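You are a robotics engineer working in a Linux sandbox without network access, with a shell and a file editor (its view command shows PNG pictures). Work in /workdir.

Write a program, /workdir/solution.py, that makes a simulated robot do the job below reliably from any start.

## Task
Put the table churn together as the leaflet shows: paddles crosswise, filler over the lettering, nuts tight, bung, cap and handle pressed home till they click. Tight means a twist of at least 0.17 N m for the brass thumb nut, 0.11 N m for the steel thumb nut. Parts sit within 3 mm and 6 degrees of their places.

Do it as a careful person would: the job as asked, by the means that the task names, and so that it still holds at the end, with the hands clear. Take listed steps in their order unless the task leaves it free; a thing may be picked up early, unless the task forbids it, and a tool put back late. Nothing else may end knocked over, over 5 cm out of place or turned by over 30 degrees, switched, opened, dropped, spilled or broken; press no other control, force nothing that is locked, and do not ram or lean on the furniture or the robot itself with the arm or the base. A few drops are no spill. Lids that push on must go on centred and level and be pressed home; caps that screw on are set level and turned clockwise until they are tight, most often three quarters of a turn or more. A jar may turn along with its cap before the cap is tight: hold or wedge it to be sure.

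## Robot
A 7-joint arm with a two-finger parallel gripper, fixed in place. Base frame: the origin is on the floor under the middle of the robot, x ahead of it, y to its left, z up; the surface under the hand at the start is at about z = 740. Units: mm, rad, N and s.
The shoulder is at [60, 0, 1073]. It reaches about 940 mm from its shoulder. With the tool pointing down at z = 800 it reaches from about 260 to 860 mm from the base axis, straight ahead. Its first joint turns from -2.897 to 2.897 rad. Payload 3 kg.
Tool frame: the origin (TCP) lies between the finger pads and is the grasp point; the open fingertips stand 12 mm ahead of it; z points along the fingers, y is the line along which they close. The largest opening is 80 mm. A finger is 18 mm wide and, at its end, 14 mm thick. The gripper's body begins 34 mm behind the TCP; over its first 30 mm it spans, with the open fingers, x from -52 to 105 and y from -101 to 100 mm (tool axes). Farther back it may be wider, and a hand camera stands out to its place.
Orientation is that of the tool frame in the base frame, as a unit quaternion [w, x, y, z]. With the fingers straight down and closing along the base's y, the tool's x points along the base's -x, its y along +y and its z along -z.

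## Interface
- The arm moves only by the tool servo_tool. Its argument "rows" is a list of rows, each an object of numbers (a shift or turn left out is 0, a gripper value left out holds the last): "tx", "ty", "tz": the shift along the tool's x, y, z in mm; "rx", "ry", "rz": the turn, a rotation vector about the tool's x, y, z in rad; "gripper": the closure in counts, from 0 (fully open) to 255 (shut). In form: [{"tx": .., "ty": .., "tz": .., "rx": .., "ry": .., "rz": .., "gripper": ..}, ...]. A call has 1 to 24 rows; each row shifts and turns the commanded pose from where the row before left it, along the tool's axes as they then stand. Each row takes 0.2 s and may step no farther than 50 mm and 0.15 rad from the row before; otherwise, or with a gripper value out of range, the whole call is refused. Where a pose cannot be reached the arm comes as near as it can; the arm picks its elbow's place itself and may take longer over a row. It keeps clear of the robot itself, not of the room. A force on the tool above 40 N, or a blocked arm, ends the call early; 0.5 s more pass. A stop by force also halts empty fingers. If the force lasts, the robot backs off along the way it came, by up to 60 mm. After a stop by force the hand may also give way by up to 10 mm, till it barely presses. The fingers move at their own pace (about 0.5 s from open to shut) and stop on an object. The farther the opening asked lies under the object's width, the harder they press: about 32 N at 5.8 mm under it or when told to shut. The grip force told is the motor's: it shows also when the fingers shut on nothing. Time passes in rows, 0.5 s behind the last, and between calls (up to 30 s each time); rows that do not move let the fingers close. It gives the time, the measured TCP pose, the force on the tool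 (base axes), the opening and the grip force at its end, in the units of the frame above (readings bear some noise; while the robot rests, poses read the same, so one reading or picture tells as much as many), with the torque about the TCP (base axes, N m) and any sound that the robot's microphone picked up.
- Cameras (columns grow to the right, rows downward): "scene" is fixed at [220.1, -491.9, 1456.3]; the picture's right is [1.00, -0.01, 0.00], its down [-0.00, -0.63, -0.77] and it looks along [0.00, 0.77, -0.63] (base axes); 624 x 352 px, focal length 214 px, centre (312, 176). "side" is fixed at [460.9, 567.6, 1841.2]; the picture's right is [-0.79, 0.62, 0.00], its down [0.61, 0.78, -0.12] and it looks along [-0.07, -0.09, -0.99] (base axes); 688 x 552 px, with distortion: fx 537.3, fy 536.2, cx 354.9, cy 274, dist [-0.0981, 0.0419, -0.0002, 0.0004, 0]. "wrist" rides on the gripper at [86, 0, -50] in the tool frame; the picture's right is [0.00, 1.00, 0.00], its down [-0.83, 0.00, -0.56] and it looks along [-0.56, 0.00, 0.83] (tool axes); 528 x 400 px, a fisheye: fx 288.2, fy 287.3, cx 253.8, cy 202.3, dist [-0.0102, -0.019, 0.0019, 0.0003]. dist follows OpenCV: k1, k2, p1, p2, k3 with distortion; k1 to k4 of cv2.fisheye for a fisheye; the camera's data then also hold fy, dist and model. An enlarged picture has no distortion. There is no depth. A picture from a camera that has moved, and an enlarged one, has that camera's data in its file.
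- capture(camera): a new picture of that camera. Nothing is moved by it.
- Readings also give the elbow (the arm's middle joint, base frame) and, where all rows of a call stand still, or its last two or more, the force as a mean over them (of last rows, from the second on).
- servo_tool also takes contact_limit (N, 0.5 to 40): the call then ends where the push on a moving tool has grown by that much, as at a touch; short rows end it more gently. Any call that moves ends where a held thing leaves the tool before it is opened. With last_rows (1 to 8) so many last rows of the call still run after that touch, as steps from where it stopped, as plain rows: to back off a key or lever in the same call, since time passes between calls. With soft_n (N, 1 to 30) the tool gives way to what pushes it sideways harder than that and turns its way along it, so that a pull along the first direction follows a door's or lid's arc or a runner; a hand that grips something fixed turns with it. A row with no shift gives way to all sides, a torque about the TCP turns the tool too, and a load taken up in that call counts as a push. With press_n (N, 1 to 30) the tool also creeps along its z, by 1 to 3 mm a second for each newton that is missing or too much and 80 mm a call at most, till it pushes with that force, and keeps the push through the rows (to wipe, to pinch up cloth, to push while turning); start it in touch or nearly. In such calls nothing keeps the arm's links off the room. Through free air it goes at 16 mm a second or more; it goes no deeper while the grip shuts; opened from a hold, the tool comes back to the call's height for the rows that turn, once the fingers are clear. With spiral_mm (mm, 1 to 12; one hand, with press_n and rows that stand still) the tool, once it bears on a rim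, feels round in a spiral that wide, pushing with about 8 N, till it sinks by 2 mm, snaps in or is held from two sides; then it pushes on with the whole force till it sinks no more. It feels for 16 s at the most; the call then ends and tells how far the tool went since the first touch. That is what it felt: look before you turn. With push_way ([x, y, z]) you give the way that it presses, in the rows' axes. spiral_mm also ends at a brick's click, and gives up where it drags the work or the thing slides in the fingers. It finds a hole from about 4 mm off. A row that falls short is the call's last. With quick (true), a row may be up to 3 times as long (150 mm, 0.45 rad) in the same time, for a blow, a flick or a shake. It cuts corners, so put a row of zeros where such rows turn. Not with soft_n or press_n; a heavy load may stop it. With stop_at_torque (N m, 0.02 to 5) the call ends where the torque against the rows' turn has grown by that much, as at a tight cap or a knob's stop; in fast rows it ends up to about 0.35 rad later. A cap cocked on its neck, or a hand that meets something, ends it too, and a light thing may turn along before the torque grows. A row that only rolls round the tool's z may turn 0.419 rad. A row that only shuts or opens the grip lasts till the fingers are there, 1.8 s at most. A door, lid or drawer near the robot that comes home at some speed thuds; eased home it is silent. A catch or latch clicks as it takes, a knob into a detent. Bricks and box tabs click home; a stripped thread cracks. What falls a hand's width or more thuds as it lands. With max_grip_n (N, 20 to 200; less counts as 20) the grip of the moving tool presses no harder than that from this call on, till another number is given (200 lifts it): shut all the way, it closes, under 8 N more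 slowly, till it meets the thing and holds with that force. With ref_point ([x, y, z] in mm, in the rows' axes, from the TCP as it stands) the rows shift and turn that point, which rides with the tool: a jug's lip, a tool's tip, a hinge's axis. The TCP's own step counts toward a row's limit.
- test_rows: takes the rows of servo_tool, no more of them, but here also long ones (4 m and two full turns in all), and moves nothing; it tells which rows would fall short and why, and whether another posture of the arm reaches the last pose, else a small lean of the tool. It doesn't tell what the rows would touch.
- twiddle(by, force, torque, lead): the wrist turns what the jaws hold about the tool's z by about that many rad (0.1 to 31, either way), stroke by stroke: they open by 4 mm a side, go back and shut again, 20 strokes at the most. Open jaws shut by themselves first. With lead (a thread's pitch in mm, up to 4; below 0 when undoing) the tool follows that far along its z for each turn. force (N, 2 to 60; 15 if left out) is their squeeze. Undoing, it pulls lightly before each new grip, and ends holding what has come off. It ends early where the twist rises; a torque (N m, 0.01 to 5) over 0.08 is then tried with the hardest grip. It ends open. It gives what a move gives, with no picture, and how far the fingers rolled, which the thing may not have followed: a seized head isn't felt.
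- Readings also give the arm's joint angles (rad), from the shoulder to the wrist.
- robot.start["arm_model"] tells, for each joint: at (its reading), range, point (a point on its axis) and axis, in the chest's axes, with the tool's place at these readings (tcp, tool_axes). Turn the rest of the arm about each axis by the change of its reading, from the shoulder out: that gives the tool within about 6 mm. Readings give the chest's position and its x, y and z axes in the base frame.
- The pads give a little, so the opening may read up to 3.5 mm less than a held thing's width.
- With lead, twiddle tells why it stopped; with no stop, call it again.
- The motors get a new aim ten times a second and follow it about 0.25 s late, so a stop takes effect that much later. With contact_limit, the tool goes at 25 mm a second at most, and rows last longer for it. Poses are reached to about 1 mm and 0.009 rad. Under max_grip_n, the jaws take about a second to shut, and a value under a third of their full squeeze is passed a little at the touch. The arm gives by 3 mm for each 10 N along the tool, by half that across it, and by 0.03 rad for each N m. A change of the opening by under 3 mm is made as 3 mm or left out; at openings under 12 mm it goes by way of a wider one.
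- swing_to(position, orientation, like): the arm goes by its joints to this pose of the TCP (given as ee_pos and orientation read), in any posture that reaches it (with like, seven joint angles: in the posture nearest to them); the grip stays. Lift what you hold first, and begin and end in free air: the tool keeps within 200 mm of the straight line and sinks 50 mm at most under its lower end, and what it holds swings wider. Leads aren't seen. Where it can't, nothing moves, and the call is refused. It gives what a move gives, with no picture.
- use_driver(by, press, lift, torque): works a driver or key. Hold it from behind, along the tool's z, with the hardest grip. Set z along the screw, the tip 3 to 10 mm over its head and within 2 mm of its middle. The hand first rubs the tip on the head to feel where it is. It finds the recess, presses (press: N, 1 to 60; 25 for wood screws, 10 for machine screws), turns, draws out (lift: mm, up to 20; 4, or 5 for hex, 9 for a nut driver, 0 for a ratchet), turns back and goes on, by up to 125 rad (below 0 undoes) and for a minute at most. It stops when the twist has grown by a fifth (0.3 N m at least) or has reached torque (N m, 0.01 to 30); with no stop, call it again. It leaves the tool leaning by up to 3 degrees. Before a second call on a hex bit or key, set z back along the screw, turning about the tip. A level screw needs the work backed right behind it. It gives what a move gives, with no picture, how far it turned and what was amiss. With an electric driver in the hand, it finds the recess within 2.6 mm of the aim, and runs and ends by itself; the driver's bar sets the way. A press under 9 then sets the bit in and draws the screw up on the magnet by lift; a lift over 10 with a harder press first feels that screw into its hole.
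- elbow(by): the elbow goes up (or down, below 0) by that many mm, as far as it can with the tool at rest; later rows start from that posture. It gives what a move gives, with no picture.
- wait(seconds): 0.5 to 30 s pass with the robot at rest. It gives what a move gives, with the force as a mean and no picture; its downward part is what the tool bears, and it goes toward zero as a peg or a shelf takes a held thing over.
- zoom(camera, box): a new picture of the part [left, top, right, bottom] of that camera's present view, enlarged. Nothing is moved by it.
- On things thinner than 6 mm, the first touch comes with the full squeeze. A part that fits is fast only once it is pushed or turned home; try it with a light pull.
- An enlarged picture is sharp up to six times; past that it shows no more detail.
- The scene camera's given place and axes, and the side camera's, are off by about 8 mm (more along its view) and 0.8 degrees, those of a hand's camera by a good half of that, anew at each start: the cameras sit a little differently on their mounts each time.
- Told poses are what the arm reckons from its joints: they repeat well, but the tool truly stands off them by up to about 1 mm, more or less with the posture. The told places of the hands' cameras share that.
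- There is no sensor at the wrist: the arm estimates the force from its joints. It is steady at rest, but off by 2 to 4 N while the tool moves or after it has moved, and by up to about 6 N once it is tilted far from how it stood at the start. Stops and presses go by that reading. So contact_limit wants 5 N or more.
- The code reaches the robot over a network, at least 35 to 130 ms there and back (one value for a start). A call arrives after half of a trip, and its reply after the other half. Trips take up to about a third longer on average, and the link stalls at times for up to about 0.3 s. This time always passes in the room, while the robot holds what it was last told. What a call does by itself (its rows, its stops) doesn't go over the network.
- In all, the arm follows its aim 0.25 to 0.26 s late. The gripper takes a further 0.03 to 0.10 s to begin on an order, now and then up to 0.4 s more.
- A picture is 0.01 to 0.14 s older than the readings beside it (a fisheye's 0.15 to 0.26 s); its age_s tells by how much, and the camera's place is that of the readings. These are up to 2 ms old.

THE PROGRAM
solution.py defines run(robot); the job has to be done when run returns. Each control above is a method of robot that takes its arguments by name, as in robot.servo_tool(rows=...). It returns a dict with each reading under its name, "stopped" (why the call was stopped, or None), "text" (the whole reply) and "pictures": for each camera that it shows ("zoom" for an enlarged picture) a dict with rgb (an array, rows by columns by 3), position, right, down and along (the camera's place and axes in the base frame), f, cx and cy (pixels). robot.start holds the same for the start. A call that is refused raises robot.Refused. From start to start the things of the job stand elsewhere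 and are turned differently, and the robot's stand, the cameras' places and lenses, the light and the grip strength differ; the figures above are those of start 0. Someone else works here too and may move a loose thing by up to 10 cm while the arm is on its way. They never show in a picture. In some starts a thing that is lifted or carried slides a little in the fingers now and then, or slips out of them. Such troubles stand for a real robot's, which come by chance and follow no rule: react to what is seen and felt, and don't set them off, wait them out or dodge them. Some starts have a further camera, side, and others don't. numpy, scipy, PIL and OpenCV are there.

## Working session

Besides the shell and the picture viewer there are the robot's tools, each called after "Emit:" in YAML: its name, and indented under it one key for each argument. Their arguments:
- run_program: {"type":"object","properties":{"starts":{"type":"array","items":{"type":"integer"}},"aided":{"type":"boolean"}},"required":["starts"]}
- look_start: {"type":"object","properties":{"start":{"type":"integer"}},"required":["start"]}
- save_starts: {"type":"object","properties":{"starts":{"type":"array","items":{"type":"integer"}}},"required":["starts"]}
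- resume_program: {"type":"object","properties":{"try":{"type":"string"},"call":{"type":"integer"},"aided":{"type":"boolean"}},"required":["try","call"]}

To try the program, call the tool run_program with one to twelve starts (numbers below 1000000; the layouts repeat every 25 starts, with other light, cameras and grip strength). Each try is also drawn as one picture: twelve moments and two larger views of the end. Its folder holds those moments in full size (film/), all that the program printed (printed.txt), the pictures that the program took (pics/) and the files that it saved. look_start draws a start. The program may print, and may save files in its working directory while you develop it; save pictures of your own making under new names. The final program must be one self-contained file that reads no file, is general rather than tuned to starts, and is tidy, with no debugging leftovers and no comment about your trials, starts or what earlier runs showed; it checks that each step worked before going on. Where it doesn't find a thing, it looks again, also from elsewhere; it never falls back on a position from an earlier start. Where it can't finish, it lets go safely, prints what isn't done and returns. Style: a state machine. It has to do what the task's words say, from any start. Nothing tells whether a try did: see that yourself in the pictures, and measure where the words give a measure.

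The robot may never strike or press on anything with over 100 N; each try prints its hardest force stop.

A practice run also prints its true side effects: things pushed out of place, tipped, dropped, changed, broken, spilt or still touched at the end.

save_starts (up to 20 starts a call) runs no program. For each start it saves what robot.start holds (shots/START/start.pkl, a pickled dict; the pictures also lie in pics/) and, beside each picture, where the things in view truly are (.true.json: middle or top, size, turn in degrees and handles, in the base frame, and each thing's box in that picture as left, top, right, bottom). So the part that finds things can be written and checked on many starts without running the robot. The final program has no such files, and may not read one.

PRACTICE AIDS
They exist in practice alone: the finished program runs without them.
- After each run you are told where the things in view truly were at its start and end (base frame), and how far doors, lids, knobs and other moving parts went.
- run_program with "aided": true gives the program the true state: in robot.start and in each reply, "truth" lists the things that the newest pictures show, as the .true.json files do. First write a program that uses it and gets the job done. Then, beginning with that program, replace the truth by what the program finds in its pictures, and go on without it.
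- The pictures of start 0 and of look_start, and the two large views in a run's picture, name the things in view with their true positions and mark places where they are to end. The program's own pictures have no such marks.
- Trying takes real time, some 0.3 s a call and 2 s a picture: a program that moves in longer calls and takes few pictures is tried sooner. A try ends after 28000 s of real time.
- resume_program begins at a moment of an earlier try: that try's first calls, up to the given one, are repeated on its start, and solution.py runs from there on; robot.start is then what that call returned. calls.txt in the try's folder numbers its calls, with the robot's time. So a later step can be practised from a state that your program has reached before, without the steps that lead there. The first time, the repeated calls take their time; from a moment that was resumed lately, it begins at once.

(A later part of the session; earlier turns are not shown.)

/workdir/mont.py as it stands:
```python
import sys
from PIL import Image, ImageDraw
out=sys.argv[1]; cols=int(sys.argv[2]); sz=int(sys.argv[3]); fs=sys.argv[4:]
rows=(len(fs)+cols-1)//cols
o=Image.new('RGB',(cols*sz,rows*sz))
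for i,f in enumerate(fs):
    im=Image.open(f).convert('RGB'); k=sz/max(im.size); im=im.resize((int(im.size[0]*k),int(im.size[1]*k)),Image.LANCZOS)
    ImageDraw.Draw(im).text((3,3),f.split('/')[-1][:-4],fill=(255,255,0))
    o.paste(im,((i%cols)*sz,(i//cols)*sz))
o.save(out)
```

```bash
cd /workdir/dev; cat build.py dbg.py x3.py lib.py real.py falls.py
```

```text
# build.py [extra files] [resume=RUN:STEP:STATE[:k]] [stop=STEP:STATE]
import glob,sys,pickle,base64
src=''.join(open(f).read() for f in sorted(glob.glob('/workdir/src/p[0-9]_*.py'))).rstrip()+'\n'
for extra in sys.argv[1:]:
    if extra.startswith('resume='):
        run,step,state,*k=extra[7:].split(':'); run=glob.glob(f'/workdir/runs/{run}*')[0]
        m=[m for m in pickle.load(open(run+'/log.pkl','rb'))['marks'] if (m['step'],m['state'])==(int(step),state)][int(k[0]) if k else 0]
        src+=f"\nRESUME=({m['n']},{state!r},{base64.b64encode(m['blob'])!r})\n"; print('resume',run.split('/')[-1],'call',m['n'])
    elif extra.startswith('stop='):
        step,state=extra[5:].split(':'); src+=f"\nSTOP=({step},{state!r})\n"
    else: src+='\n\n'+open('/workdir/dev/'+extra).read()
open('/workdir/solution.py','w').write(src); compile(src,'solution.py','exec'); print(len(src.splitlines()),'lines')
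# ---- debugging harness (never part of the final program)
import zlib, pickle, sys, time, base64, traceback
KINDS={k.name:k for k in list(globals().values()) if isinstance(k,Kind)}
SHAPES={id(k.shape):n for n,k in KINDS.items()}; SHAPES[id(STUD)]='stud'
NAMES={'churn crock':'crock','churn spindle':'spindle','churn paddle':'paddle','paddle collar':'collar','churn lid':'lid','churn pinion':'pinion','crank wheel':'wheel','brass thumb nut':'brass nut','spindle cap':'cap','steel thumb nut':'steel nut','crank handle':'handle','filler bung':'bung','spindle holder':'spindle holder'}
class Spy:
    def __init__(s,robot,n0=0):
        s.r=robot; s.Refused=robot.Refused; s.start=robot.start; s.n=n0; s.truth=[]; s.views={}; s.fits=[]; s.marks=[]; s.q=[]
    def __getattr__(s,name):
        f=getattr(s.r,name)
        def g(**k):
            r=f(**k); s.n+=1
            if 'truth' in r: s.truth=r['truth'] if isinstance(r['truth'],list) else r['truth']['things']
            if 'ee_pos' in r:
                odd={a:b for a,b in k.items() if a!='rows'}; grip=[x['gripper'] for x in k.get('rows',[]) if 'gripper' in x]
                extra={a:b for a,b in r.items() if a not in ('stopped','text','time_s','ee_pos','orientation','wrist_force','moment','grip_width','grasp_force','joint angles','elbow','chest position','chest axes','pictures','truth',"joints allow a turn about the tool's z of") and 'mean' not in a and not a.startswith('stopped') and not (name=='elbow' and a.startswith('out of'))}
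                s.q.append((s.n,name,r['ee_pos'],r['joint angles'],r['elbow'],r['time_s']))
                if name=='swing_to': odd={'q':r['joint angles']}
                if name=='elbow': odd={'by':round(k['by']),'q':r['joint angles']}
                if (odd or grip or r['stopped'] or extra) and not (name=='elbow' or list(odd)==['contact_limit'] and not r['stopped'] and not extra):
                    print(f'   #{s.n} {name} {odd or ""} {grip or ""} p={r["ee_pos"]} F={r["wrist_force"]} M={r["moment"]} w={r["grip_width"]} {extra or ""} {(r["stopped"] or "").replace("the force on the tool changed by as much as was asked; the commanded pose now lies on the row's line, as far along as the tool got","TOUCH")[:300]}')
            return r
        return g
def brief(T): return f'{T[:3,3].round(2)} yaw {np.degrees(yaw_of(T)):.1f} tilt {np.degrees(tilt_of(T)):.1f}'
def name_of(shape): return SHAPES.get(id(shape),'other')
def overlay(view,shape,T,others,text,name):
    im=np.uint8(view.image).copy(); P,uv,n=view.edges(shape,T,others)
    if len(P):
        off,st=view.nearest_edges(uv,n,3)
        for p,o,s in zip(uv,off,st): cv2.circle(im,tuple(np.int32(p*16)),16,(0,90,255) if abs(o)<1.5 and s>.3 else (255,0,255),-1,cv2.LINE_AA,4)
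    cv2.putText(im,text,(4,20),0,.6,(0,0,0),4); cv2.putText(im,text,(4,20),0,.6,(255,255,0),1); cv2.imwrite(name,im[...,::-1],[cv2.IMWRITE_JPEG_QUALITY,85])
_look,_locate=Arm.look,locate
def look_(self,points=None):
    v=_look(self,points); v.n=SPY.n; v.truth=SPY.truth
    SPY.views[v.n]=dict(f=v.focal,c=v.centre,tool=v.tool,w=self.opening,truth=SPY.truth,mount=v.mount.copy()); return v
Arm.look=look_
LOUD=[True]
def locate(views,shape,starts,reach,spread=ON_TABLE,others=(),*a,**k):
    t=time.process_time(); T,s=_locate(views,shape,starts,reach,spread,others,*a,**k)
    if LOUD[0] and not isinstance(views[0].n,str):
        print(f'   fit#{views[0].n} {name_of(shape)} {s:.2f} {brief(T)} ({time.process_time()-t:.1f}s)')
        SPY.fits.append(dict(views=[v.n for v in views],shape=name_of(shape),starts=starts,reach=reach,spread=spread,others=[(name_of(x),y) for x,y in others],a=a,k=k,T=T,s=s,mount=views[0].mount.copy()))
        for v in views[:2]: overlay(v,shape,T,others,f'{v.n} {name_of(shape)} {s:.2f}',f'f{v.n:04d}_{name_of(shape).split()[0]}.jpg')
    return T,s
_held=Job.measure_held
def held_(self,*a):
    was=self.held; ok=_held(self,*a); print('   held',ok,brief(DOWN@self.held),'rot',rotation_vector((self.held@inverse(was))[:3,:3]).round(3),'moved',(self.held[:3,3]-was[:3,3]).round(2)); return ok
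Job.measure_held=held_
_rec=recognise
def recognise(view,kind,patch,white,others,*a):
    LOUD[0]=False; t=time.process_time(); T,s=_rec(view,kind,patch,white,others,*a); LOUD[0]=True
    if T is None: return T,s
    P=apply(T,kind.shape.patch); tint=tints(np.median(view.colours(view.project(P)[None])[0],0),white)
    REC.setdefault(view.n,[view,len(patch)*4,patch.mean(0),[]])[3].append((s,kind,T,tint,time.process_time()-t)); return T,s
REC={}
_ident=Job.identify
def ident_(self,*a):
    REC.clear(); _ident(self,*a)
    for n,(v,A,c,L) in REC.items():
        L.sort(key=lambda x:-x[0]); tr=[t for t in v.truth if t['name'] in NAMES]; tr=min(tr,key=lambda t:np.linalg.norm(c[:2]-t['centre'][:2])) if tr else None
        if self.surveys>1 or L[0][0]<.5 or len(L)>1 and L[1][0]>L[0][0]-.15 or tr and NAMES[tr['name']]!=L[0][1].name: print(f'   patch#{n} A={A} {c[:2].round()}',tr and (tr['name'],round(np.linalg.norm(c[:2]-tr['centre'][:2]))),L[0][3].round(2),' '.join(f'{k.name}={s:.2f}/t{tilt_of(T):.1f}' for s,k,T,*_ in L[:3]),f'{sum(x[4] for x in L):.1f}s')
        overlay(v,L[0][1].shape,L[0][2],(),f'{n} {L[0][1].name} {L[0][0]:.2f}',f'p{n:04d}.jpg')
    cv2.imwrite(f'map{SPY.n:04d}.png',255-255*self.table.covered[::-1])
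Job.identify=ident_
def freeze(job):
    d={k:v for k,v in job.__dict__.items() if k not in ('arm','things','part','pads','table','scenery')}
    d['grasp']=job.grasp and (job.grasp.tool,job.grasp.width,job.grasp.cost)
    d['tablez']=None if job.table is None else zlib.compress(job.table.covered.tobytes())
    return dict(d=d,things=[(t.kind.name,t.frame.tolist(),t.mounted) for t in job.things],part=job.things.index(job.part) if job.part in job.things else None,mount=job.arm.mount.tolist(),told=job.arm.told_mount.tolist(),tool=job.arm.tool.tolist(),opening=job.arm.opening,lens={k:(v if k!='rgb' else None) for k,v in job.arm.lens.items()})
def thaw(robot,st):
    job=Job.__new__(Job); arm=job.arm=Arm.__new__(Arm); arm.robot=robot; arm.lens=dict(st['lens'],rgb=np.zeros((400,528,3))); arm.mount=np.array(st['mount']); arm.told_mount=np.array(st['told']); arm.tool=np.array(st['tool']); arm.opening=st['opening']; arm.reply={'joint angles':[0]*7}
    job.surveys=1; job.calibrated=True; job.__dict__.update(st['d']); job.things=[Thing(KINDS[n],np.array(f),m) for n,f,m in st['things']]; job.part=None if st['part'] is None else job.things[st['part']]
    job.grasp=job.grasp and Grasp(*job.grasp)
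    job.pads=None; job.table=None; job.scenery=np.zeros((0,3))
    if job.__dict__.pop('tablez'):
        job.table=TableMap.__new__(TableMap); job.table.covered=np.frombuffer(zlib.decompress(st['d']['tablez']),np.uint8).reshape(1100,1100).copy(); job.scenery=job.table.scenery()
    return job
def truth_frame(t):
    kind=KINDS[NAMES[t['name']]]; c=np.array(t['centre']); yaw=np.radians(t['yaw'])
    if kind is HANDLE: F=standing(c,yaw)@turn(Y,-np.radians(t['tilt'])); return shifted(F,-21*F[:3,2])
    return standing((c[0],c[1],744.5 if kind is SPINDLE else TABLE),yaw)
def cheat_survey(self):
    seen={}
    for cam in ('side','scene'):
        SPY.capture(camera=cam)
        for t in SPY.truth: seen[(t['name'],tuple(t['centre']))]=t
    self.things=[Thing(KINDS[NAMES[t['name']]],truth_frame(t),t['name']=='churn crock') for t in seen.values() if t['name'] in NAMES]
    return State.STUDY_CROCK
def wrap_state(name):
    f=getattr(Job,name)
    def g(self):
        print(f'== {name} [{self.step.name}] call {SPY.n}'); SPY.marks.append(dict(n=SPY.n,state=name,step=self.index,blob=pickle.dumps(freeze(self))))
        if STOP and (self.index,name)==STOP: return State.END
        return f(self)
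    setattr(Job,name,g)
RESUME=None; STOP=None
def run(robot):
    global SPY
    for s in State:
        if hasattr(Job,s.name.lower()): wrap_state(s.name.lower())
    try:
        if RESUME:
            n,state,blob=RESUME; SPY=Spy(robot,n); job=thaw(SPY,pickle.loads(base64.b64decode(blob))); job.run(State[state.upper()])
        else:
            SPY=Spy(robot); job=Job(SPY); job.run()
    except Exception: print(traceback.format_exc()[-1500:])
    pickle.dump(dict(views=SPY.views,fits=SPY.fits,marks=SPY.marks,q=SPY.q),open('log.pkl','wb'))
def screw_test(self):
    arm=self.arm; nut=self.part
    def show(tag):
        print(tag,{k:v for k,v in arm.reply.items() if k in ('joint angles','time_s')},arm.reply['text'][-400:].replace('\n',' | ') if tag=='first' else '')
        v=arm.look(box_round(arm.tool[:3,3],30)); print([ (t['name'],t['centre'],t['yaw']) for t in SPY.truth if t['name'] in('brass thumb nut','churn crock') and t['centre'][2]>780])
    show('start')
    r=SPY.test_rows(rows=[{'tz':-100},{'tx':-900}]); print({k:v for k,v in r.items() if k!='pictures'})
    r=SPY.test_rows(rows=[{'tz':-100}]); print({k:v for k,v in r.items() if k!='pictures'})
    arm.call('twiddle',by=1.0,force=15,torque=0.2,lead=1.0); show('first')
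    arm.call('twiddle',by=6.3,force=15,torque=0.2,lead=1.0); show('second')
    arm.call('twiddle',by=12.6,force=15,torque=0.2,lead=1.0); show('third')
    raise Trouble('end')
Job.screw=screw_test
import glob,pickle,sys,time,json
for f in sorted(glob.glob('/workdir/src/p[0-9]_*.py')): exec(compile(open(f).read(),f,'exec'))
def draw(view,items,k=1.5,others=()):
    im=cv2.resize(np.uint8(view.image),None,fx=k,fy=k,interpolation=cv2.INTER_CUBIC)
    for sh,T in items:
        P,uv,n=view.edges(sh,T,others)
        if not len(P): continue
        off,st=view.nearest_edges(uv,n,3)
        for p,o,s in zip(uv,off,st): cv2.circle(im,tuple(np.int32(((p+.5)*k-.5)*16)),int(16*1.3),(0,90,255) if abs(o)<1.5 and s>.3 else (255,0,255),-1,cv2.LINE_AA,4)
    return im
def save(name,ims,cols,sz=None):
    if sz: ims=[cv2.resize(i,(sz,int(sz*i.shape[0]/i.shape[1])),interpolation=cv2.INTER_AREA) for i in ims]
    ims=list(ims)
    while len(ims)%cols: ims.append(np.zeros_like(ims[0]))
    cv2.imwrite(name,np.vstack([np.hstack(ims[i:i+cols]) for i in range(0,len(ims),cols)])[...,::-1])
def label(im,t): cv2.putText(im,t,(4,22),0,.7,(0,0,0),4); cv2.putText(im,t,(4,22),0,.7,(255,255,0),1); return im
NOM=pose((86,0,-50),squared_up(np.array([[0,1,0],[-.8269,0,-.5624],[-.5624,0,.8269]]).T))
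def axes_of(pic):
    u,_,vt=np.linalg.svd(np.array([pic['right'],pic['down'],pic['along']],float).T); return u@vt
def oldviews(run,mount):
    L=pickle.load(open(f'/workdir/runs/{run}/log.pkl','rb'))
    return [View(e['pic'],pose(e['p'],axes_of(e['pic'])@NOM[:3,:3].T),e['w'],mount) for e in L]
def newviews(run):
    D=pickle.load(open(f'/workdir/runs/{run}/log.pkl','rb')); mount=D['mount'].copy()
    V=[View(e['pic'],e['tool'],e['w'],mount) for e in D['log']]
    for v,e in zip(V,D['log']): v.tag=e['tag']; v.truth=e.get('truth',[])
    return V
def truths(V):
    T={}
    for v in V:
        for t in v.truth: T[(t['name'],tuple(t['centre']))]=t
    return list(T.values())
def tframe(t): return standing((*t['centre'][:2],740),np.radians(t['yaw']))
from lib import *
import zlib
KINDS={k.name:k for k in list(globals().values()) if isinstance(k,Kind)}
def load(run,step=0,state='next_step',k=0):
    run=glob.glob(f'/workdir/runs/{run}*')[0]
    m=[m for m in pickle.load(open(run+'/log.pkl','rb'))['marks'] if (m['step'],m['state'])==(step,state)][k]; st=pickle.loads(m['blob'])
    J=Job.__new__(Job); J.__dict__.update(st['d']); J.things=[Thing(KINDS[n],np.array(f),m) for n,f,m in st['things']]; J.part=None if st['part'] is None else J.things[st['part']]
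    arm=J.arm=Arm.__new__(Arm); arm.mount=np.array(st['mount']); arm.tool=np.array(st['tool']); arm.opening=st['opening']
    J.table=TableMap.__new__(TableMap); J.table.covered=np.frombuffer(zlib.decompress(st['d']['tablez']),np.uint8).reshape(1100,1100).copy(); J.scenery=J.table.scenery(); return J
def dry(J):
    out=[]
    for J.index,step in enumerate(STEPS):
        loose=[t for t in J.things if t.kind is step.kind and not t.mounted]
        if not loose: out.append(f'NO {step.name}'); break
        J.part=p=min(loose,key=lambda t:distance_out(t.place))
        for k in range(4):
            g=J.direct_grasp(p.frame)
            if g: break
            t=time.time()
            try: g,F=J.plan_restaging()
            except Trouble: out.append(f'FAIL {step.name} r={distance_out(p.place):.0f} grasps={len(J.leaning_grasps(p.frame))} spots={len(J.free_spots())} mountable={bool(J.mounting_poses(DOWN@pose((-step.kind.grip[0],0,-step.kind.grip[1]))))}'); break
            tool=F@inverse(p.frame)@g.tool; ln=lambda t:np.degrees(np.arcsin(-t[2,0])).round()
            out.append(f'{step.name} r={distance_out(p.place):.0f} w{g.width} {ln(g.tool):.0f}/{to_polar(g.tool)[3]:.1f}>{ln(tool):.0f}/{to_polar(tool)[3]:.1f} t{tilt_of(F):.1f}')
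            p.frame=settled(p.kind,F)
        p.frame=J.seats()[0]; p.mounted=True
    return out
def picture(J):
    im=np.dstack([255-120*J.table.covered]*3).astype(np.uint8); M=J.table
    for p in J.scenery: cv2.circle(im,tuple(np.int32(M.cells(p))),1,(int(p[2]-740)%256,0,0),-1)
    for t in J.things:
        for c in np.int32(M.cells(t.cloud)): im[c[1],c[0]]=(0,0,255)
    return im[::-1][:750,400:].copy()
if __name__=='__main__':
    ims=[]
    for r in sys.argv[1:]: J=load(r); ims.append(picture(J)); print(r,dry(J),flush=True)
    save('../pics/m.png',ims,min(len(ims),3))
from real import *
rng=np.random.default_rng(int(sys.argv[2]) if len(sys.argv)>2 else 0)
for i,step in enumerate(STEPS):
    for att in step.kind.falls:
        J=load(sys.argv[1]); J.index=i
        for J.index in range(i):
            p=[t for t in J.things if t.kind is J.step.kind and not t.mounted][0]; p.frame=J.seats()[0]; p.mounted=True
        J.index=i; J.part=p=[t for t in J.things if t.kind is step.kind and not t.mounted][0]
        sp=J.free_spots(); R=resting_poses(p.kind,sp[rng.integers(len(sp))],*att); p.frame=R[rng.integers(len(R))]; out=[]; t=time.time()
        for k in range(5):
            g=J.direct_grasp(p.frame)
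            if g: out.append(f'ok {tilt_of(g.tool@DOWN):.1f}'); break
            try: g,F=J.plan_restaging()
            except Trouble: out.append('FAIL'); break
            tool=F@inverse(p.frame)@g.tool; ln=lambda t:np.degrees(np.arcsin(-t[2,0])).round()
            out.append(f'w{g.width} {ln(g.tool):.0f}>{ln(tool):.0f} t{tilt_of(F):.2f}'); p.frame=settled(p.kind,F)
        print(step.name,np.round(att,2),out,f'{time.time()-t:.0f}s',flush=True)
```

View /workdir/start0/pics/000_scene.png

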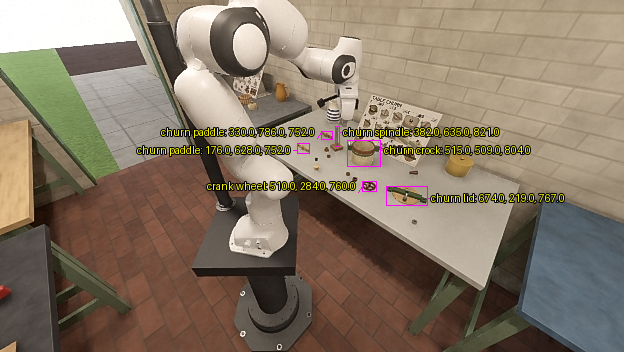

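```bash
cd /workdir/dev; python3 build.py dbg.py x3.py resume=015:3:recover stop=5:recover; tail -60 ../runs/015_start0/printed.txt | cut -c1-220
```

```text
resume 015_start0 call 159
1767 lines
== next_step [spindle] call 78
== find [spindle] call 78
== pick [spindle] call 78
   #79 servo_tool  [194] p=[543.4, 499.4, 965.2] F=[0.2, 1.3, -1.6] M=[-0.24, 0.11, 0.13] w=18.6  
   fit#83 spindle 0.59 [384.68 637.64 744.15] yaw 41.9 tilt 3.2 (3.7s)
   #86 servo_tool  [255] p=[378.5, 634.4, 872.0] F=[0.1, 0.6, 0.4] M=[-0.11, 0.1, 0.06] w=9.9  
== mount [spindle] call 87
   fit#92 spindle 0.60 [542.6  498.52 879.24] yaw -19.8 tilt 0.3 (0.2s)
   held True [ 1.7000e-01  4.0000e-02 -1.2756e+02] yaw -89.4 tilt 0.4 rot [-0.001 -0.005 -0.011] moved [ 0.09 -0.28 -0.37]
   fit#90 crock 0.60 [514.83 509.51 739.31] yaw 174.7 tilt 0.2 (0.4s)
== secure [spindle] call 98
   #100 servo_tool  [194] p=[515.7, 510.7, 875.0] F=[0.3, 1.5, 1.2] M=[-0.16, 0.17, 0.12] w=19.1  
== check [spindle] call 101
== next_step [first paddle] call 101
== find [first paddle] call 101
== pick [first paddle] call 101
   #102 servo_tool  [150] p=[515.0, 509.8, 930.9] F=[-0.9, 0.1, -2.2] M=[-0.11, 0.06, 0.1] w=33.1  
   fit#105 paddle 0.76 [175.5  627.3  739.51] yaw 132.7 tilt 0.0 (0.3s)
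   #108 servo_tool  [255] p=[175.1, 626.7, 761.5] F=[0.0, -0.1, 0.1] M=[-0.04, -0.02, 0.16] w=22.6  
== mount [first paddle] call 109
   fit#114 paddle 0.72 [542.01 499.   915.86] yaw 70.0 tilt 0.3 (0.2s)
   held True [ -0.21  -0.26 -21.84] yaw 0.1 tilt 0.5 rot [ 0.002  0.001 -0.001] moved [ 0.47  0.64 -0.05]
   fit#112 crock 0.63 [514.67 509.4  739.65] yaw 174.7 tilt 0.2 (0.3s)
   fit#112 spindle 0.53 [514.6  509.65 748.2 ] yaw -20.3 tilt 0.3 (3.4s)
== secure [first paddle] call 123
   #124 servo_tool  [150] p=[513.9, 509.9, 869.4] F=[0.9, 1.3, 0.0] M=[-0.16, 0.03, 0.0] w=32.5  
== check [first paddle] call 125
== next_step [collar] call 125
== find [collar] call 125
== pick [collar] call 125
   #126 servo_tool  [144] p=[514.8, 509.1, 928.5] F=[0.2, -1.1, -3.5] M=[-0.02, 0.06, 0.06] w=35.4  
   fit#129 collar 0.67 [447.86 329.71 741.04] yaw -0.0 tilt 0.0 (0.2s)
   #132 servo_tool  [255] p=[448.3, 329.9, 756.8] F=[0.4, 0.5, 0.6] M=[-0.1, -0.03, 0.1] w=24.9  
== mount [collar] call 133
   fit#138 collar 0.70 [542.98 498.57 916.9 ] yaw 9.7 tilt 1.8 (0.2s)
   held True [ -0.31  -0.08 -16.5 ] yaw -59.9 tilt 1.6 rot [-0.003  0.029  0.   ] moved [-0.05 -0.35  0.84]
   fit#136 crock 0.65 [514.49 509.05 739.64] yaw 174.7 tilt 0.1 (0.4s)
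   fit#136 spindle 0.55 [514.5  508.97 748.11] yaw -20.4 tilt 0.1 (3.9s)
== secure [collar] call 145
   #146 servo_tool  [144] p=[515.2, 508.9, 870.7] F=[-2.1, 0.8, 0.0] M=[-0.14, -0.39, 0.18] w=34.8  
== check [collar] call 147
== next_step [second paddle] call 147
== find [second paddle] call 147
== restage [second paddle] call 147
   #148 servo_tool  [150] p=[515.2, 509.2, 930.5] F=[-0.8, 1.0, -2.5] M=[-0.31, -0.11, 0.03] w=31.9  
   fit#151 paddle 0.61 [329.83 785.1  739.86] yaw 133.6 tilt 0.0 (0.2s)
   #154 servo_tool  [255] p=[329.7, 784.1, 758.7] F=[1.4, 0.1, -0.8] M=[-0.06, 0.0, -0.03] w=22.6  
   fit#158 paddle 0.66 [136.95 611.33 776.23] yaw 134.3 tilt 0.5 (0.1s)
   held True [ -3.45   0.04 -19.1 ] yaw 29.1 tilt 16.5 rot [-0.003 -0.009 -0.012] moved [-0.93  0.53  1.05]
   #159 servo_tool   p=[137.7, 609.1, 796.7] F=[1.4, -0.6, -0.5] M=[0.07, 0.23, 0.17] w=0.0  stopped in row 5: the held thing left the tool; the commanded pose is now the measured one
second paddle: a move was stopped: stopped in row 5: the held thing left the tool; the commanded pose is now the measured one
== recover [second paddle] call 159
```

Emit:
resume_program:
  try: "015_start0"
  call: 159
  aided: true

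```text
start 0: the program ran to its end; ended at 612 s after 167 calls; force stops 0; side effects: churn lid is still touched; picture: runs/016_start0/film.png
truly, at the start (base frame, mm): churn crock middle [515.0, 509.0, 804.0], turned 175.0 degrees; churn spindle middle [382.0, 635.0, 821.0], turned -47.0 degrees; churn paddle middle [330.0, 786.0, 752.0], turned -46.0 degrees; churn paddle middle [176.0, 628.0, 752.0], turned 133.0 degrees; paddle collar middle [449.0, 331.0, 747.0], turned 157.0 degrees; churn lid middle [674.0, 219.0, 767.0], turned 151.0 degrees; churn pinion middle [321.0, 610.0, 750.0], turned 135.0 degrees; crank wheel middle [510.0, 284.0, 760.0], turned -122.0 degrees; brass thumb nut middle [329.0, 537.0, 747.0], turned -165.0 degrees; brass thumb nut middle [419.0, 373.0, 747.0], turned 63.0 degrees; spindle cap middle [255.0, 510.0, 748.0], turned -86.0 degrees; steel thumb nut middle [651.0, 56.0, 746.0], turned -98.0 degrees; crank handle middle [770.0, 379.0, 750.0], turned 174.0 degrees; filler bung middle [253.0, 424.0, 752.0], turned -74.0 degrees
truly, at the end (base frame, mm): churn crock middle [515.0, 509.0, 804.0], turned 175.0 degrees; churn spindle middle [516.0, 509.0, 824.0], turned -110.0 degrees; churn paddle middle [515.0, 509.0, 820.0], turned -20.0 degrees; churn paddle middle [515.0, 509.0, 782.0], turned 70.0 degrees; churn lid middle [521.0, 583.0, 943.0], turned 175.0 degrees; churn pinion middle [321.0, 610.0, 750.0], turned 135.0 degrees; crank wheel middle [510.0, 284.0, 760.0], turned -122.0 degrees; brass thumb nut middle [329.0, 537.0, 747.0], turned -165.0 degrees; brass thumb nut middle [419.0, 373.0, 747.0], turned 63.0 degrees; spindle cap middle [255.0, 510.0, 748.0], turned -86.0 degrees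; steel thumb nut middle [651.0, 56.0, 746.0], turned -98.0 degrees; crank handle middle [770.0, 379.0, 750.0], turned 174.0 degrees; filler bung middle [253.0, 424.0, 752.0], turned -74.0 degrees; table churn leaflet middle [714.0, 647.0, 873.0], turned -45.0 degrees; spindle holder middle [385.0, 637.0, 749.0], turned -62.0 degrees
287 crock 0.36 [514.11 508.17 741.08] yaw 174.8 tilt 0.1 (0.3s)
lid: the churn is not where it was seen
== recover [lid] call 290
   #291 wait {'seconds': 1.5}  p=[538.6, 432.6, 940.2] F=[0.0, -0.3, -2.8] M=[-0.11, 0.02, 0.12] w=25.8  
== mount [lid] call 292
   fit#296 lid 0.71 [520.45 584.59 915.99] yaw 174.7 tilt 0.4 (0.2s)
   held True [-30.16   0.12 -22.27] yaw 179.8 tilt 0.7 rot [ 0.    -0.001 -0.   ] moved [ 0.01 -0.02  0.02]
   fit#294 crock 0.41 [514.38 508.16 741.21] yaw 174.6 tilt 0.1 (0.4s)
lid: the churn is not where it was seen
== recover [lid] call 297
   #298 wait {'seconds': 1.5}  p=[550.7, 582.1, 938.0] F=[0.6, -0.9, -4.8] M=[0.01, -0.19, 0.08] w=25.8  
== mount [lid] call 299
   fit#303 lid 0.71 [507.44 435.2  918.5 ] yaw 174.8 tilt 0.1 (0.2s)
   held True [-30.14   0.13 -22.27] yaw 179.9 tilt 0.8 rot [-0.001  0.    -0.001] moved [-0.02  0.01  0.  ]
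   fit#301 crock 0.40 [514.32 509.37 739.37] yaw 174.8 tilt 0.1 (0.3s)
lid: the churn is not where it was seen
== recover [lid] call 304
   #305 wait {'seconds': 1.5}  p=[537.5, 432.7, 940.5] F=[0.1, 1.2, -3.3] M=[-0.16, -0.13, 0.17] w=25.8  
== mount [lid] call 306
   fit#310 lid 0.72 [522.02 584.36 916.29] yaw 174.8 tilt 0.2 (0.2s)
   held True [-30.17   0.09 -22.28] yaw 179.9 tilt 0.7 rot [ 0.001 -0.001  0.   ] moved [ 0.03 -0.04  0.01]
   fit#308 crock 0.45 [514.29 509.13 739.3 ] yaw 174.8 tilt 0.0 (0.4s)
   fit#308 spindle 0.13 [514.02 508.87 747.77] yaw 52.1 tilt 5.6 (4.4s)
lid: the spindle is not seen
== recover [lid] call 311
   #312 wait {'seconds': 1.5}  p=[552.2, 581.8, 938.4] F=[-1.4, -0.5, -4.1] M=[-0.01, -0.24, 0.12] w=25.8  
== mount [lid] call 313
   fit#318 lid 0.73 [507.28 433.39 917.61] yaw 174.8 tilt 0.1 (0.2s)
   held True [-30.12   0.11 -22.29] yaw 179.9 tilt 0.8 rot [-0.001  0.    -0.001] moved [-0.05  0.02  0.01]
   fit#316 crock 0.39 [514.33 509.2  739.19] yaw 174.8 tilt 0.2 (0.3s)
lid: the churn is not where it was seen
== recover [lid] call 319
   #320 wait {'seconds': 1.5}  p=[537.5, 430.8, 939.6] F=[-0.2, 0.7, -2.8] M=[-0.14, -0.11, -0.01] w=25.8  
== mount [lid] call 321
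   fit#325 lid 0.72 [519.66 583.63 915.79] yaw 175.3 tilt 0.3 (0.2s)
   held True [-30.14   0.09 -22.28] yaw 179.9 tilt 0.8 rot [ 0.    -0.001 -0.   ] moved [ 0.02 -0.03 -0.  ]
   fit#323 crock 0.46 [514.48 509.31 739.7 ] yaw 174.8 tilt 0.1 (0.3s)
   fit#323 spindle 0.15 [514.99 507.94 748.1 ] yaw 1.2 tilt 5.3 (4.5s)
lid: the spindle is not seen
== recover [lid] call 326
== finish [lid] call 326
```

```bash
cd /workdir; ls runs; cut -c1-230 runs/016_start0/printed.txt | head -90; ls runs/016_start0 | head -80
```

```text
003_start0
004_start0
005_start0
006_start0
007_start0
008_start0
009_start0
009_start8
010_start0
011_start0
012_start0
013_start0
014_start0
015_start0
016_start0
== recover [second paddle] call 159
   #160 wait {'seconds': 1.5}  p=[138.3, 609.4, 796.7] F=[2.1, -1.4, -1.8] M=[0.2, 0.32, 0.17] w=22.6  
   #161 servo_tool   p=[138.3, 609.3, 852.6] F=[1.9, 0.2, -2.5] M=[0.0, 0.21, 0.11] w=0.0  stopped in row 8: the held thing left the tool; the commanded pose is now the measured one
second paddle: a move was stopped: stopped in row 8: the held thing left the tool; the commanded pose is now the measured one
== recover [second paddle] call 161
   #162 wait {'seconds': 1.5}  p=[138.3, 609.4, 852.4] F=[-0.4, -0.2, -1.6] M=[-0.07, 0.06, 0.07] w=0.0  
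   #163 servo_tool  [150] p=[138.3, 609.4, 852.3] F=[-0.3, -0.2, -1.5] M=[-0.07, 0.08, 0.07] w=33.1  
== survey [second paddle] call 164
   #165 servo_tool  [0] p=[138.7, 609.8, 942.9] F=[1.3, -0.2, -1.9] M=[0.13, 0.03, 0.06] w=79.8  
   #167 swing_to {'q': [2.089, 0.154, 0.054, 1.967, -0.588, 1.216, -1.093]}  p=[-167.8, 520.9, 1044.5] F=[1.0, 1.5, -2.1] M=[-0.03, 0.08, 0.18] w=79.8  
   fit#195 crock 0.69 [514.28 510.14 740.1 ] yaw 174.7 tilt 0.1 (0.3s)
   patch#198 A=2160 [137. 616.] ('churn paddle', 2) [ 0.14  0.26 -0.08] paddle=0.69/t0.0 3.4s
== find [second paddle] call 198
== pick [second paddle] call 198
   #199 servo_tool  [150] p=[170.1, 572.7, 1043.2] F=[-1.1, -0.4, 0.5] M=[-0.09, -0.15, 0.15] w=33.1  
   fit#202 paddle 0.71 [135.07 614.11 739.92] yaw 134.1 tilt 0.0 (0.2s)
   #205 servo_tool  [255] p=[135.7, 613.5, 762.1] F=[-1.0, -0.7, -1.0] M=[0.17, -0.01, -0.02] w=22.6  
== mount [second paddle] call 206
   fit#211 paddle 0.76 [524.16 538.43 917.13] yaw 159.9 tilt 0.5 (0.1s)
   held True [  1.11  -0.08 -23.37] yaw 0.2 tilt 0.4 rot [ 0.001 -0.004  0.001] moved [-0.17 -0.05  1.39]
   fit#209 crock 0.56 [514.44 509.32 739.59] yaw 174.8 tilt 0.1 (0.3s)
   fit#209 spindle 0.51 [514.18 509.45 748.01] yaw -20.2 tilt 0.5 (4.1s)
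== secure [second paddle] call 220
   #221 servo_tool  [150] p=[515.8, 508.6, 870.9] F=[0.4, 1.6, -0.4] M=[-0.3, -0.1, 0.04] w=32.5  
== check [second paddle] call 222
== next_step [lid] call 222
== find [lid] call 222
== pick [lid] call 222
   #223 servo_tool  [143] p=[516.3, 508.4, 930.2] F=[-1.2, 0.6, -2.1] M=[0.02, -0.17, -0.01] w=35.4  
   fit#228 lid 0.72 [672.85 219.83 739.78] yaw 150.8 tilt 0.0 (0.2s)
   #231 servo_tool  [255] p=[699.6, 205.5, 761.9] F=[-0.2, 2.6, 0.7] M=[0.04, -0.08, 0.05] w=25.8  
== mount [lid] call 232
   #233 servo_tool   p=[699.4, 205.0, 939.1] F=[1.5, 0.9, -1.9] M=[-0.07, 0.02, 0.03] w=0.0  stopped in row 6: the held thing left the tool; the commanded pose is now the measured one
lid: a move was stopped: stopped in row 6: the held thing left the tool; the commanded pose is now the measured one
== recover [lid] call 233
   #234 wait {'seconds': 1.5}  p=[699.4, 205.0, 938.8] F=[0.3, -1.0, -2.3] M=[0.09, -0.08, 0.04] w=0.0  
   #235 servo_tool  [143] p=[699.4, 205.0, 938.8] F=[0.4, -0.9, -2.2] M=[0.08, -0.06, 0.04] w=35.1  
== survey [lid] call 236
   #237 servo_tool  [0] p=[699.2, 205.2, 980.3] F=[-1.6, -0.8, -2.3] M=[0.01, -0.14, 0.13] w=79.5  
   #239 swing_to {'q': [-0.045, 0.166, -0.405, 1.972, -0.518, 1.182, -1.141]}  p=[533.1, -315.6, 1044.9] F=[0.2, 1.9, -0.4] M=[-0.22, -0.18, 0.13] w=79.5  
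   fit#266 crock 0.69 [514.31 510.28 740.41] yaw 174.7 tilt 0.1 (0.2s)
   patch#269 A=15300 [680. 241.] ('churn lid', 4) [ 0.17  0.3  -0.19] lid=0.76/t0.0 1.6s
== find [lid] call 269
== pick [lid] call 269
   #270 servo_tool  [143] p=[657.2, 192.6, 1064.4] F=[-0.7, 0.5, -0.9] M=[-0.07, 0.06, -0.07] w=35.1  
   fit#273 lid 0.73 [679.33 237.27 739.83] yaw 173.8 tilt 0.0 (0.2s)
   #276 servo_tool  [255] p=[708.9, 233.3, 762.0] F=[0.5, 1.1, -0.9] M=[-0.26, -0.05, 0.04] w=25.8  
== mount [lid] call 277
   fit#282 lid 0.72 [520.04 583.74 916.03] yaw 175.1 tilt 0.5 (0.2s)
   held True [-30.18   0.15 -22.25] yaw 179.8 tilt 0.7 rot [-0.007 -0.008 -0.003] moved [ 0.26 -0.72  0.38]
   fit#280 crock 0.42 [514.42 508.   741.11] yaw 174.6 tilt 0.1 (0.3s)
lid: the churn is not where it was seen
== recover [lid] call 283
   #284 wait {'seconds': 1.5}  p=[550.0, 581.3, 938.1] F=[0.4, 0.7, -3.1] M=[-0.18, -0.01, 0.17] w=25.8  
== mount [lid] call 285
   fit#289 lid 0.72 [508.42 435.31 918.39] yaw 174.7 tilt 0.3 (0.2s)
   held True [-30.15   0.14 -22.25] yaw 179.8 tilt 0.7 rot [-0.001  0.    -0.   ] moved [-0.03 -0.01  0.  ]
   fit#287 crock 0.36 [514.11 508.17 741.08] yaw 174.8 tilt 0.1 (0.3s)
lid: the churn is not where it was seen
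== recover [lid] call 290
   #291 wait {'seconds': 1.5}  p=[538.6, 432.6, 940.2] F=[0.0, -0.3, -2.8] M=[-0.11, 0.02, 0.12] w=25.8  
== mount [lid] call 292
   fit#296 lid 0.71 [520.45 584.59 915.99] yaw 174.7 tilt 0.4 (0.2s)
   held True [-30.16   0.12 -22.27] yaw 179.8 tilt 0.7 rot [ 0.    -0.001 -0.   ] moved [ 0.01 -0.02  0.02]
   fit#294 crock 0.41 [514.38 508.16 741.21] yaw 174.6 tilt 0.1 (0.4s)
lid: the churn is not where it was seen
== recover [lid] call 297
   #298 wait {'seconds': 1.5}  p=[550.7, 582.1, 938.0] F=[0.6, -0.9, -4.8] M=[0.01, -0.19, 0.08] w=25.8  
== mount [lid] call 299
   fit#303 lid 0.71 [507.44 435.2  918.5 ] yaw 174.8 tilt 0.1 (0.2s)
   held True [-30.14   0.13 -22.27] yaw 179.9 tilt 0.8 rot [-0.001  0.    -0.001] moved [-0.02  0.01  0.  ]
   fit#301 crock 0.40 [514.32 509.37 739.37] yaw 174.8 tilt 0.1 (0.3s)
lid: the churn is not where it was seen
== recover [lid] call 304
   #305 wait {'seconds': 1.5}  p=[537.5, 432.7, 940.5] F=[0.1, 1.2, -3.3] M=[-0.16, -0.13, 0.17] w=25.8  
== mount [lid] call 306
   fit#310 lid 0.72 [522.02 584.36 916.29] yaw 174.8 tilt 0.2 (0.2s)
   held True [-30.17   0.09 -22.28] yaw 179.9 tilt 0.7 rot [ 0.001 -0.001  0.   ] moved [ 0.03 -0.04  0.01]
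   fit#308 crock 0.45 [514.29 509.13 739.3 ] yaw 174.8 tilt 0.0 (0.4s)
   fit#308 spindle 0.13 [514.02 508.87 747.77] yaw 52.1 tilt 5.6 (4.4s)
lid: the spindle is not seen
== recover [lid] call 311
   #312 wait {'seconds': 1.5}  p=[552.2, 581.8, 938.4] F=[-1.4, -0.5, -4.1] M=[-0.01, -0.24, 0.12] w=25.8  
== mount [lid] call 313
   fit#318 lid 0.73 [507.28 433.39 917.61] yaw 174.8 tilt 0.1 (0.2s)
   held True [-30.12   0.11 -22.29] yaw 179.9 tilt 0.8 rot [-0.001  0.    -0.001] moved [-0.05  0.02  0.01]
   fit#316 crock 0.39 [514.33 509.2  739.19] yaw 174.8 tilt 0.2 (0.3s)
lid: the churn is not where it was seen
== recover [lid] call 319
   #320 wait {'seconds': 1.5}  p=[537.5, 430.8, 939.6] F=[-0.2, 0.7, -2.8] M=[-0.14, -0.11, -0.01] w=25.8  
calls.txt
f0195_crock.jpg
f0202_paddle.jpg
f0209_crock.jpg
f0209_spindle.jpg
f0211_paddle.jpg
f0212_crock.jpg
f0212_spindle.jpg
f0228_lid.jpg
f0266_crock.jpg
f0273_lid.jpg
f0280_crock.jpg
f0282_lid.jpg
f0283_crock.jpg
f0287_crock.jpg
f0289_lid.jpg
f0290_crock.jpg
f0294_crock.jpg
f0296_lid.jpg
f0297_crock.jpg
f0301_crock.jpg
f0303_lid.jpg
f0304_crock.jpg
f0308_crock.jpg
f0308_spindle.jpg
f0310_lid.jpg
f0311_crock.jpg
f0311_spindle.jpg
f0316_crock.jpg
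f0318_lid.jpg
f0319_crock.jpg
f0323_crock.jpg
f0323_spindle.jpg
f0325_lid.jpg
f0326_crock.jpg
f0326_spindle.jpg
film
film.png
log.pkl
map0195.png
map0198.png
map0269.png
p0198.jpg
p0269.jpg
pics
printed.txt
solution.py
```

```bash
cd /workdir/runs/016_start0; python3 ../../mont.py /workdir/pics/m.png 3 500 f0280_crock.jpg f0283_crock.jpg f0282_lid.jpg f0308_spindle.jpg f0311_spindle.jpg f0209_spindle.jpg
```

```text
(no output)
```

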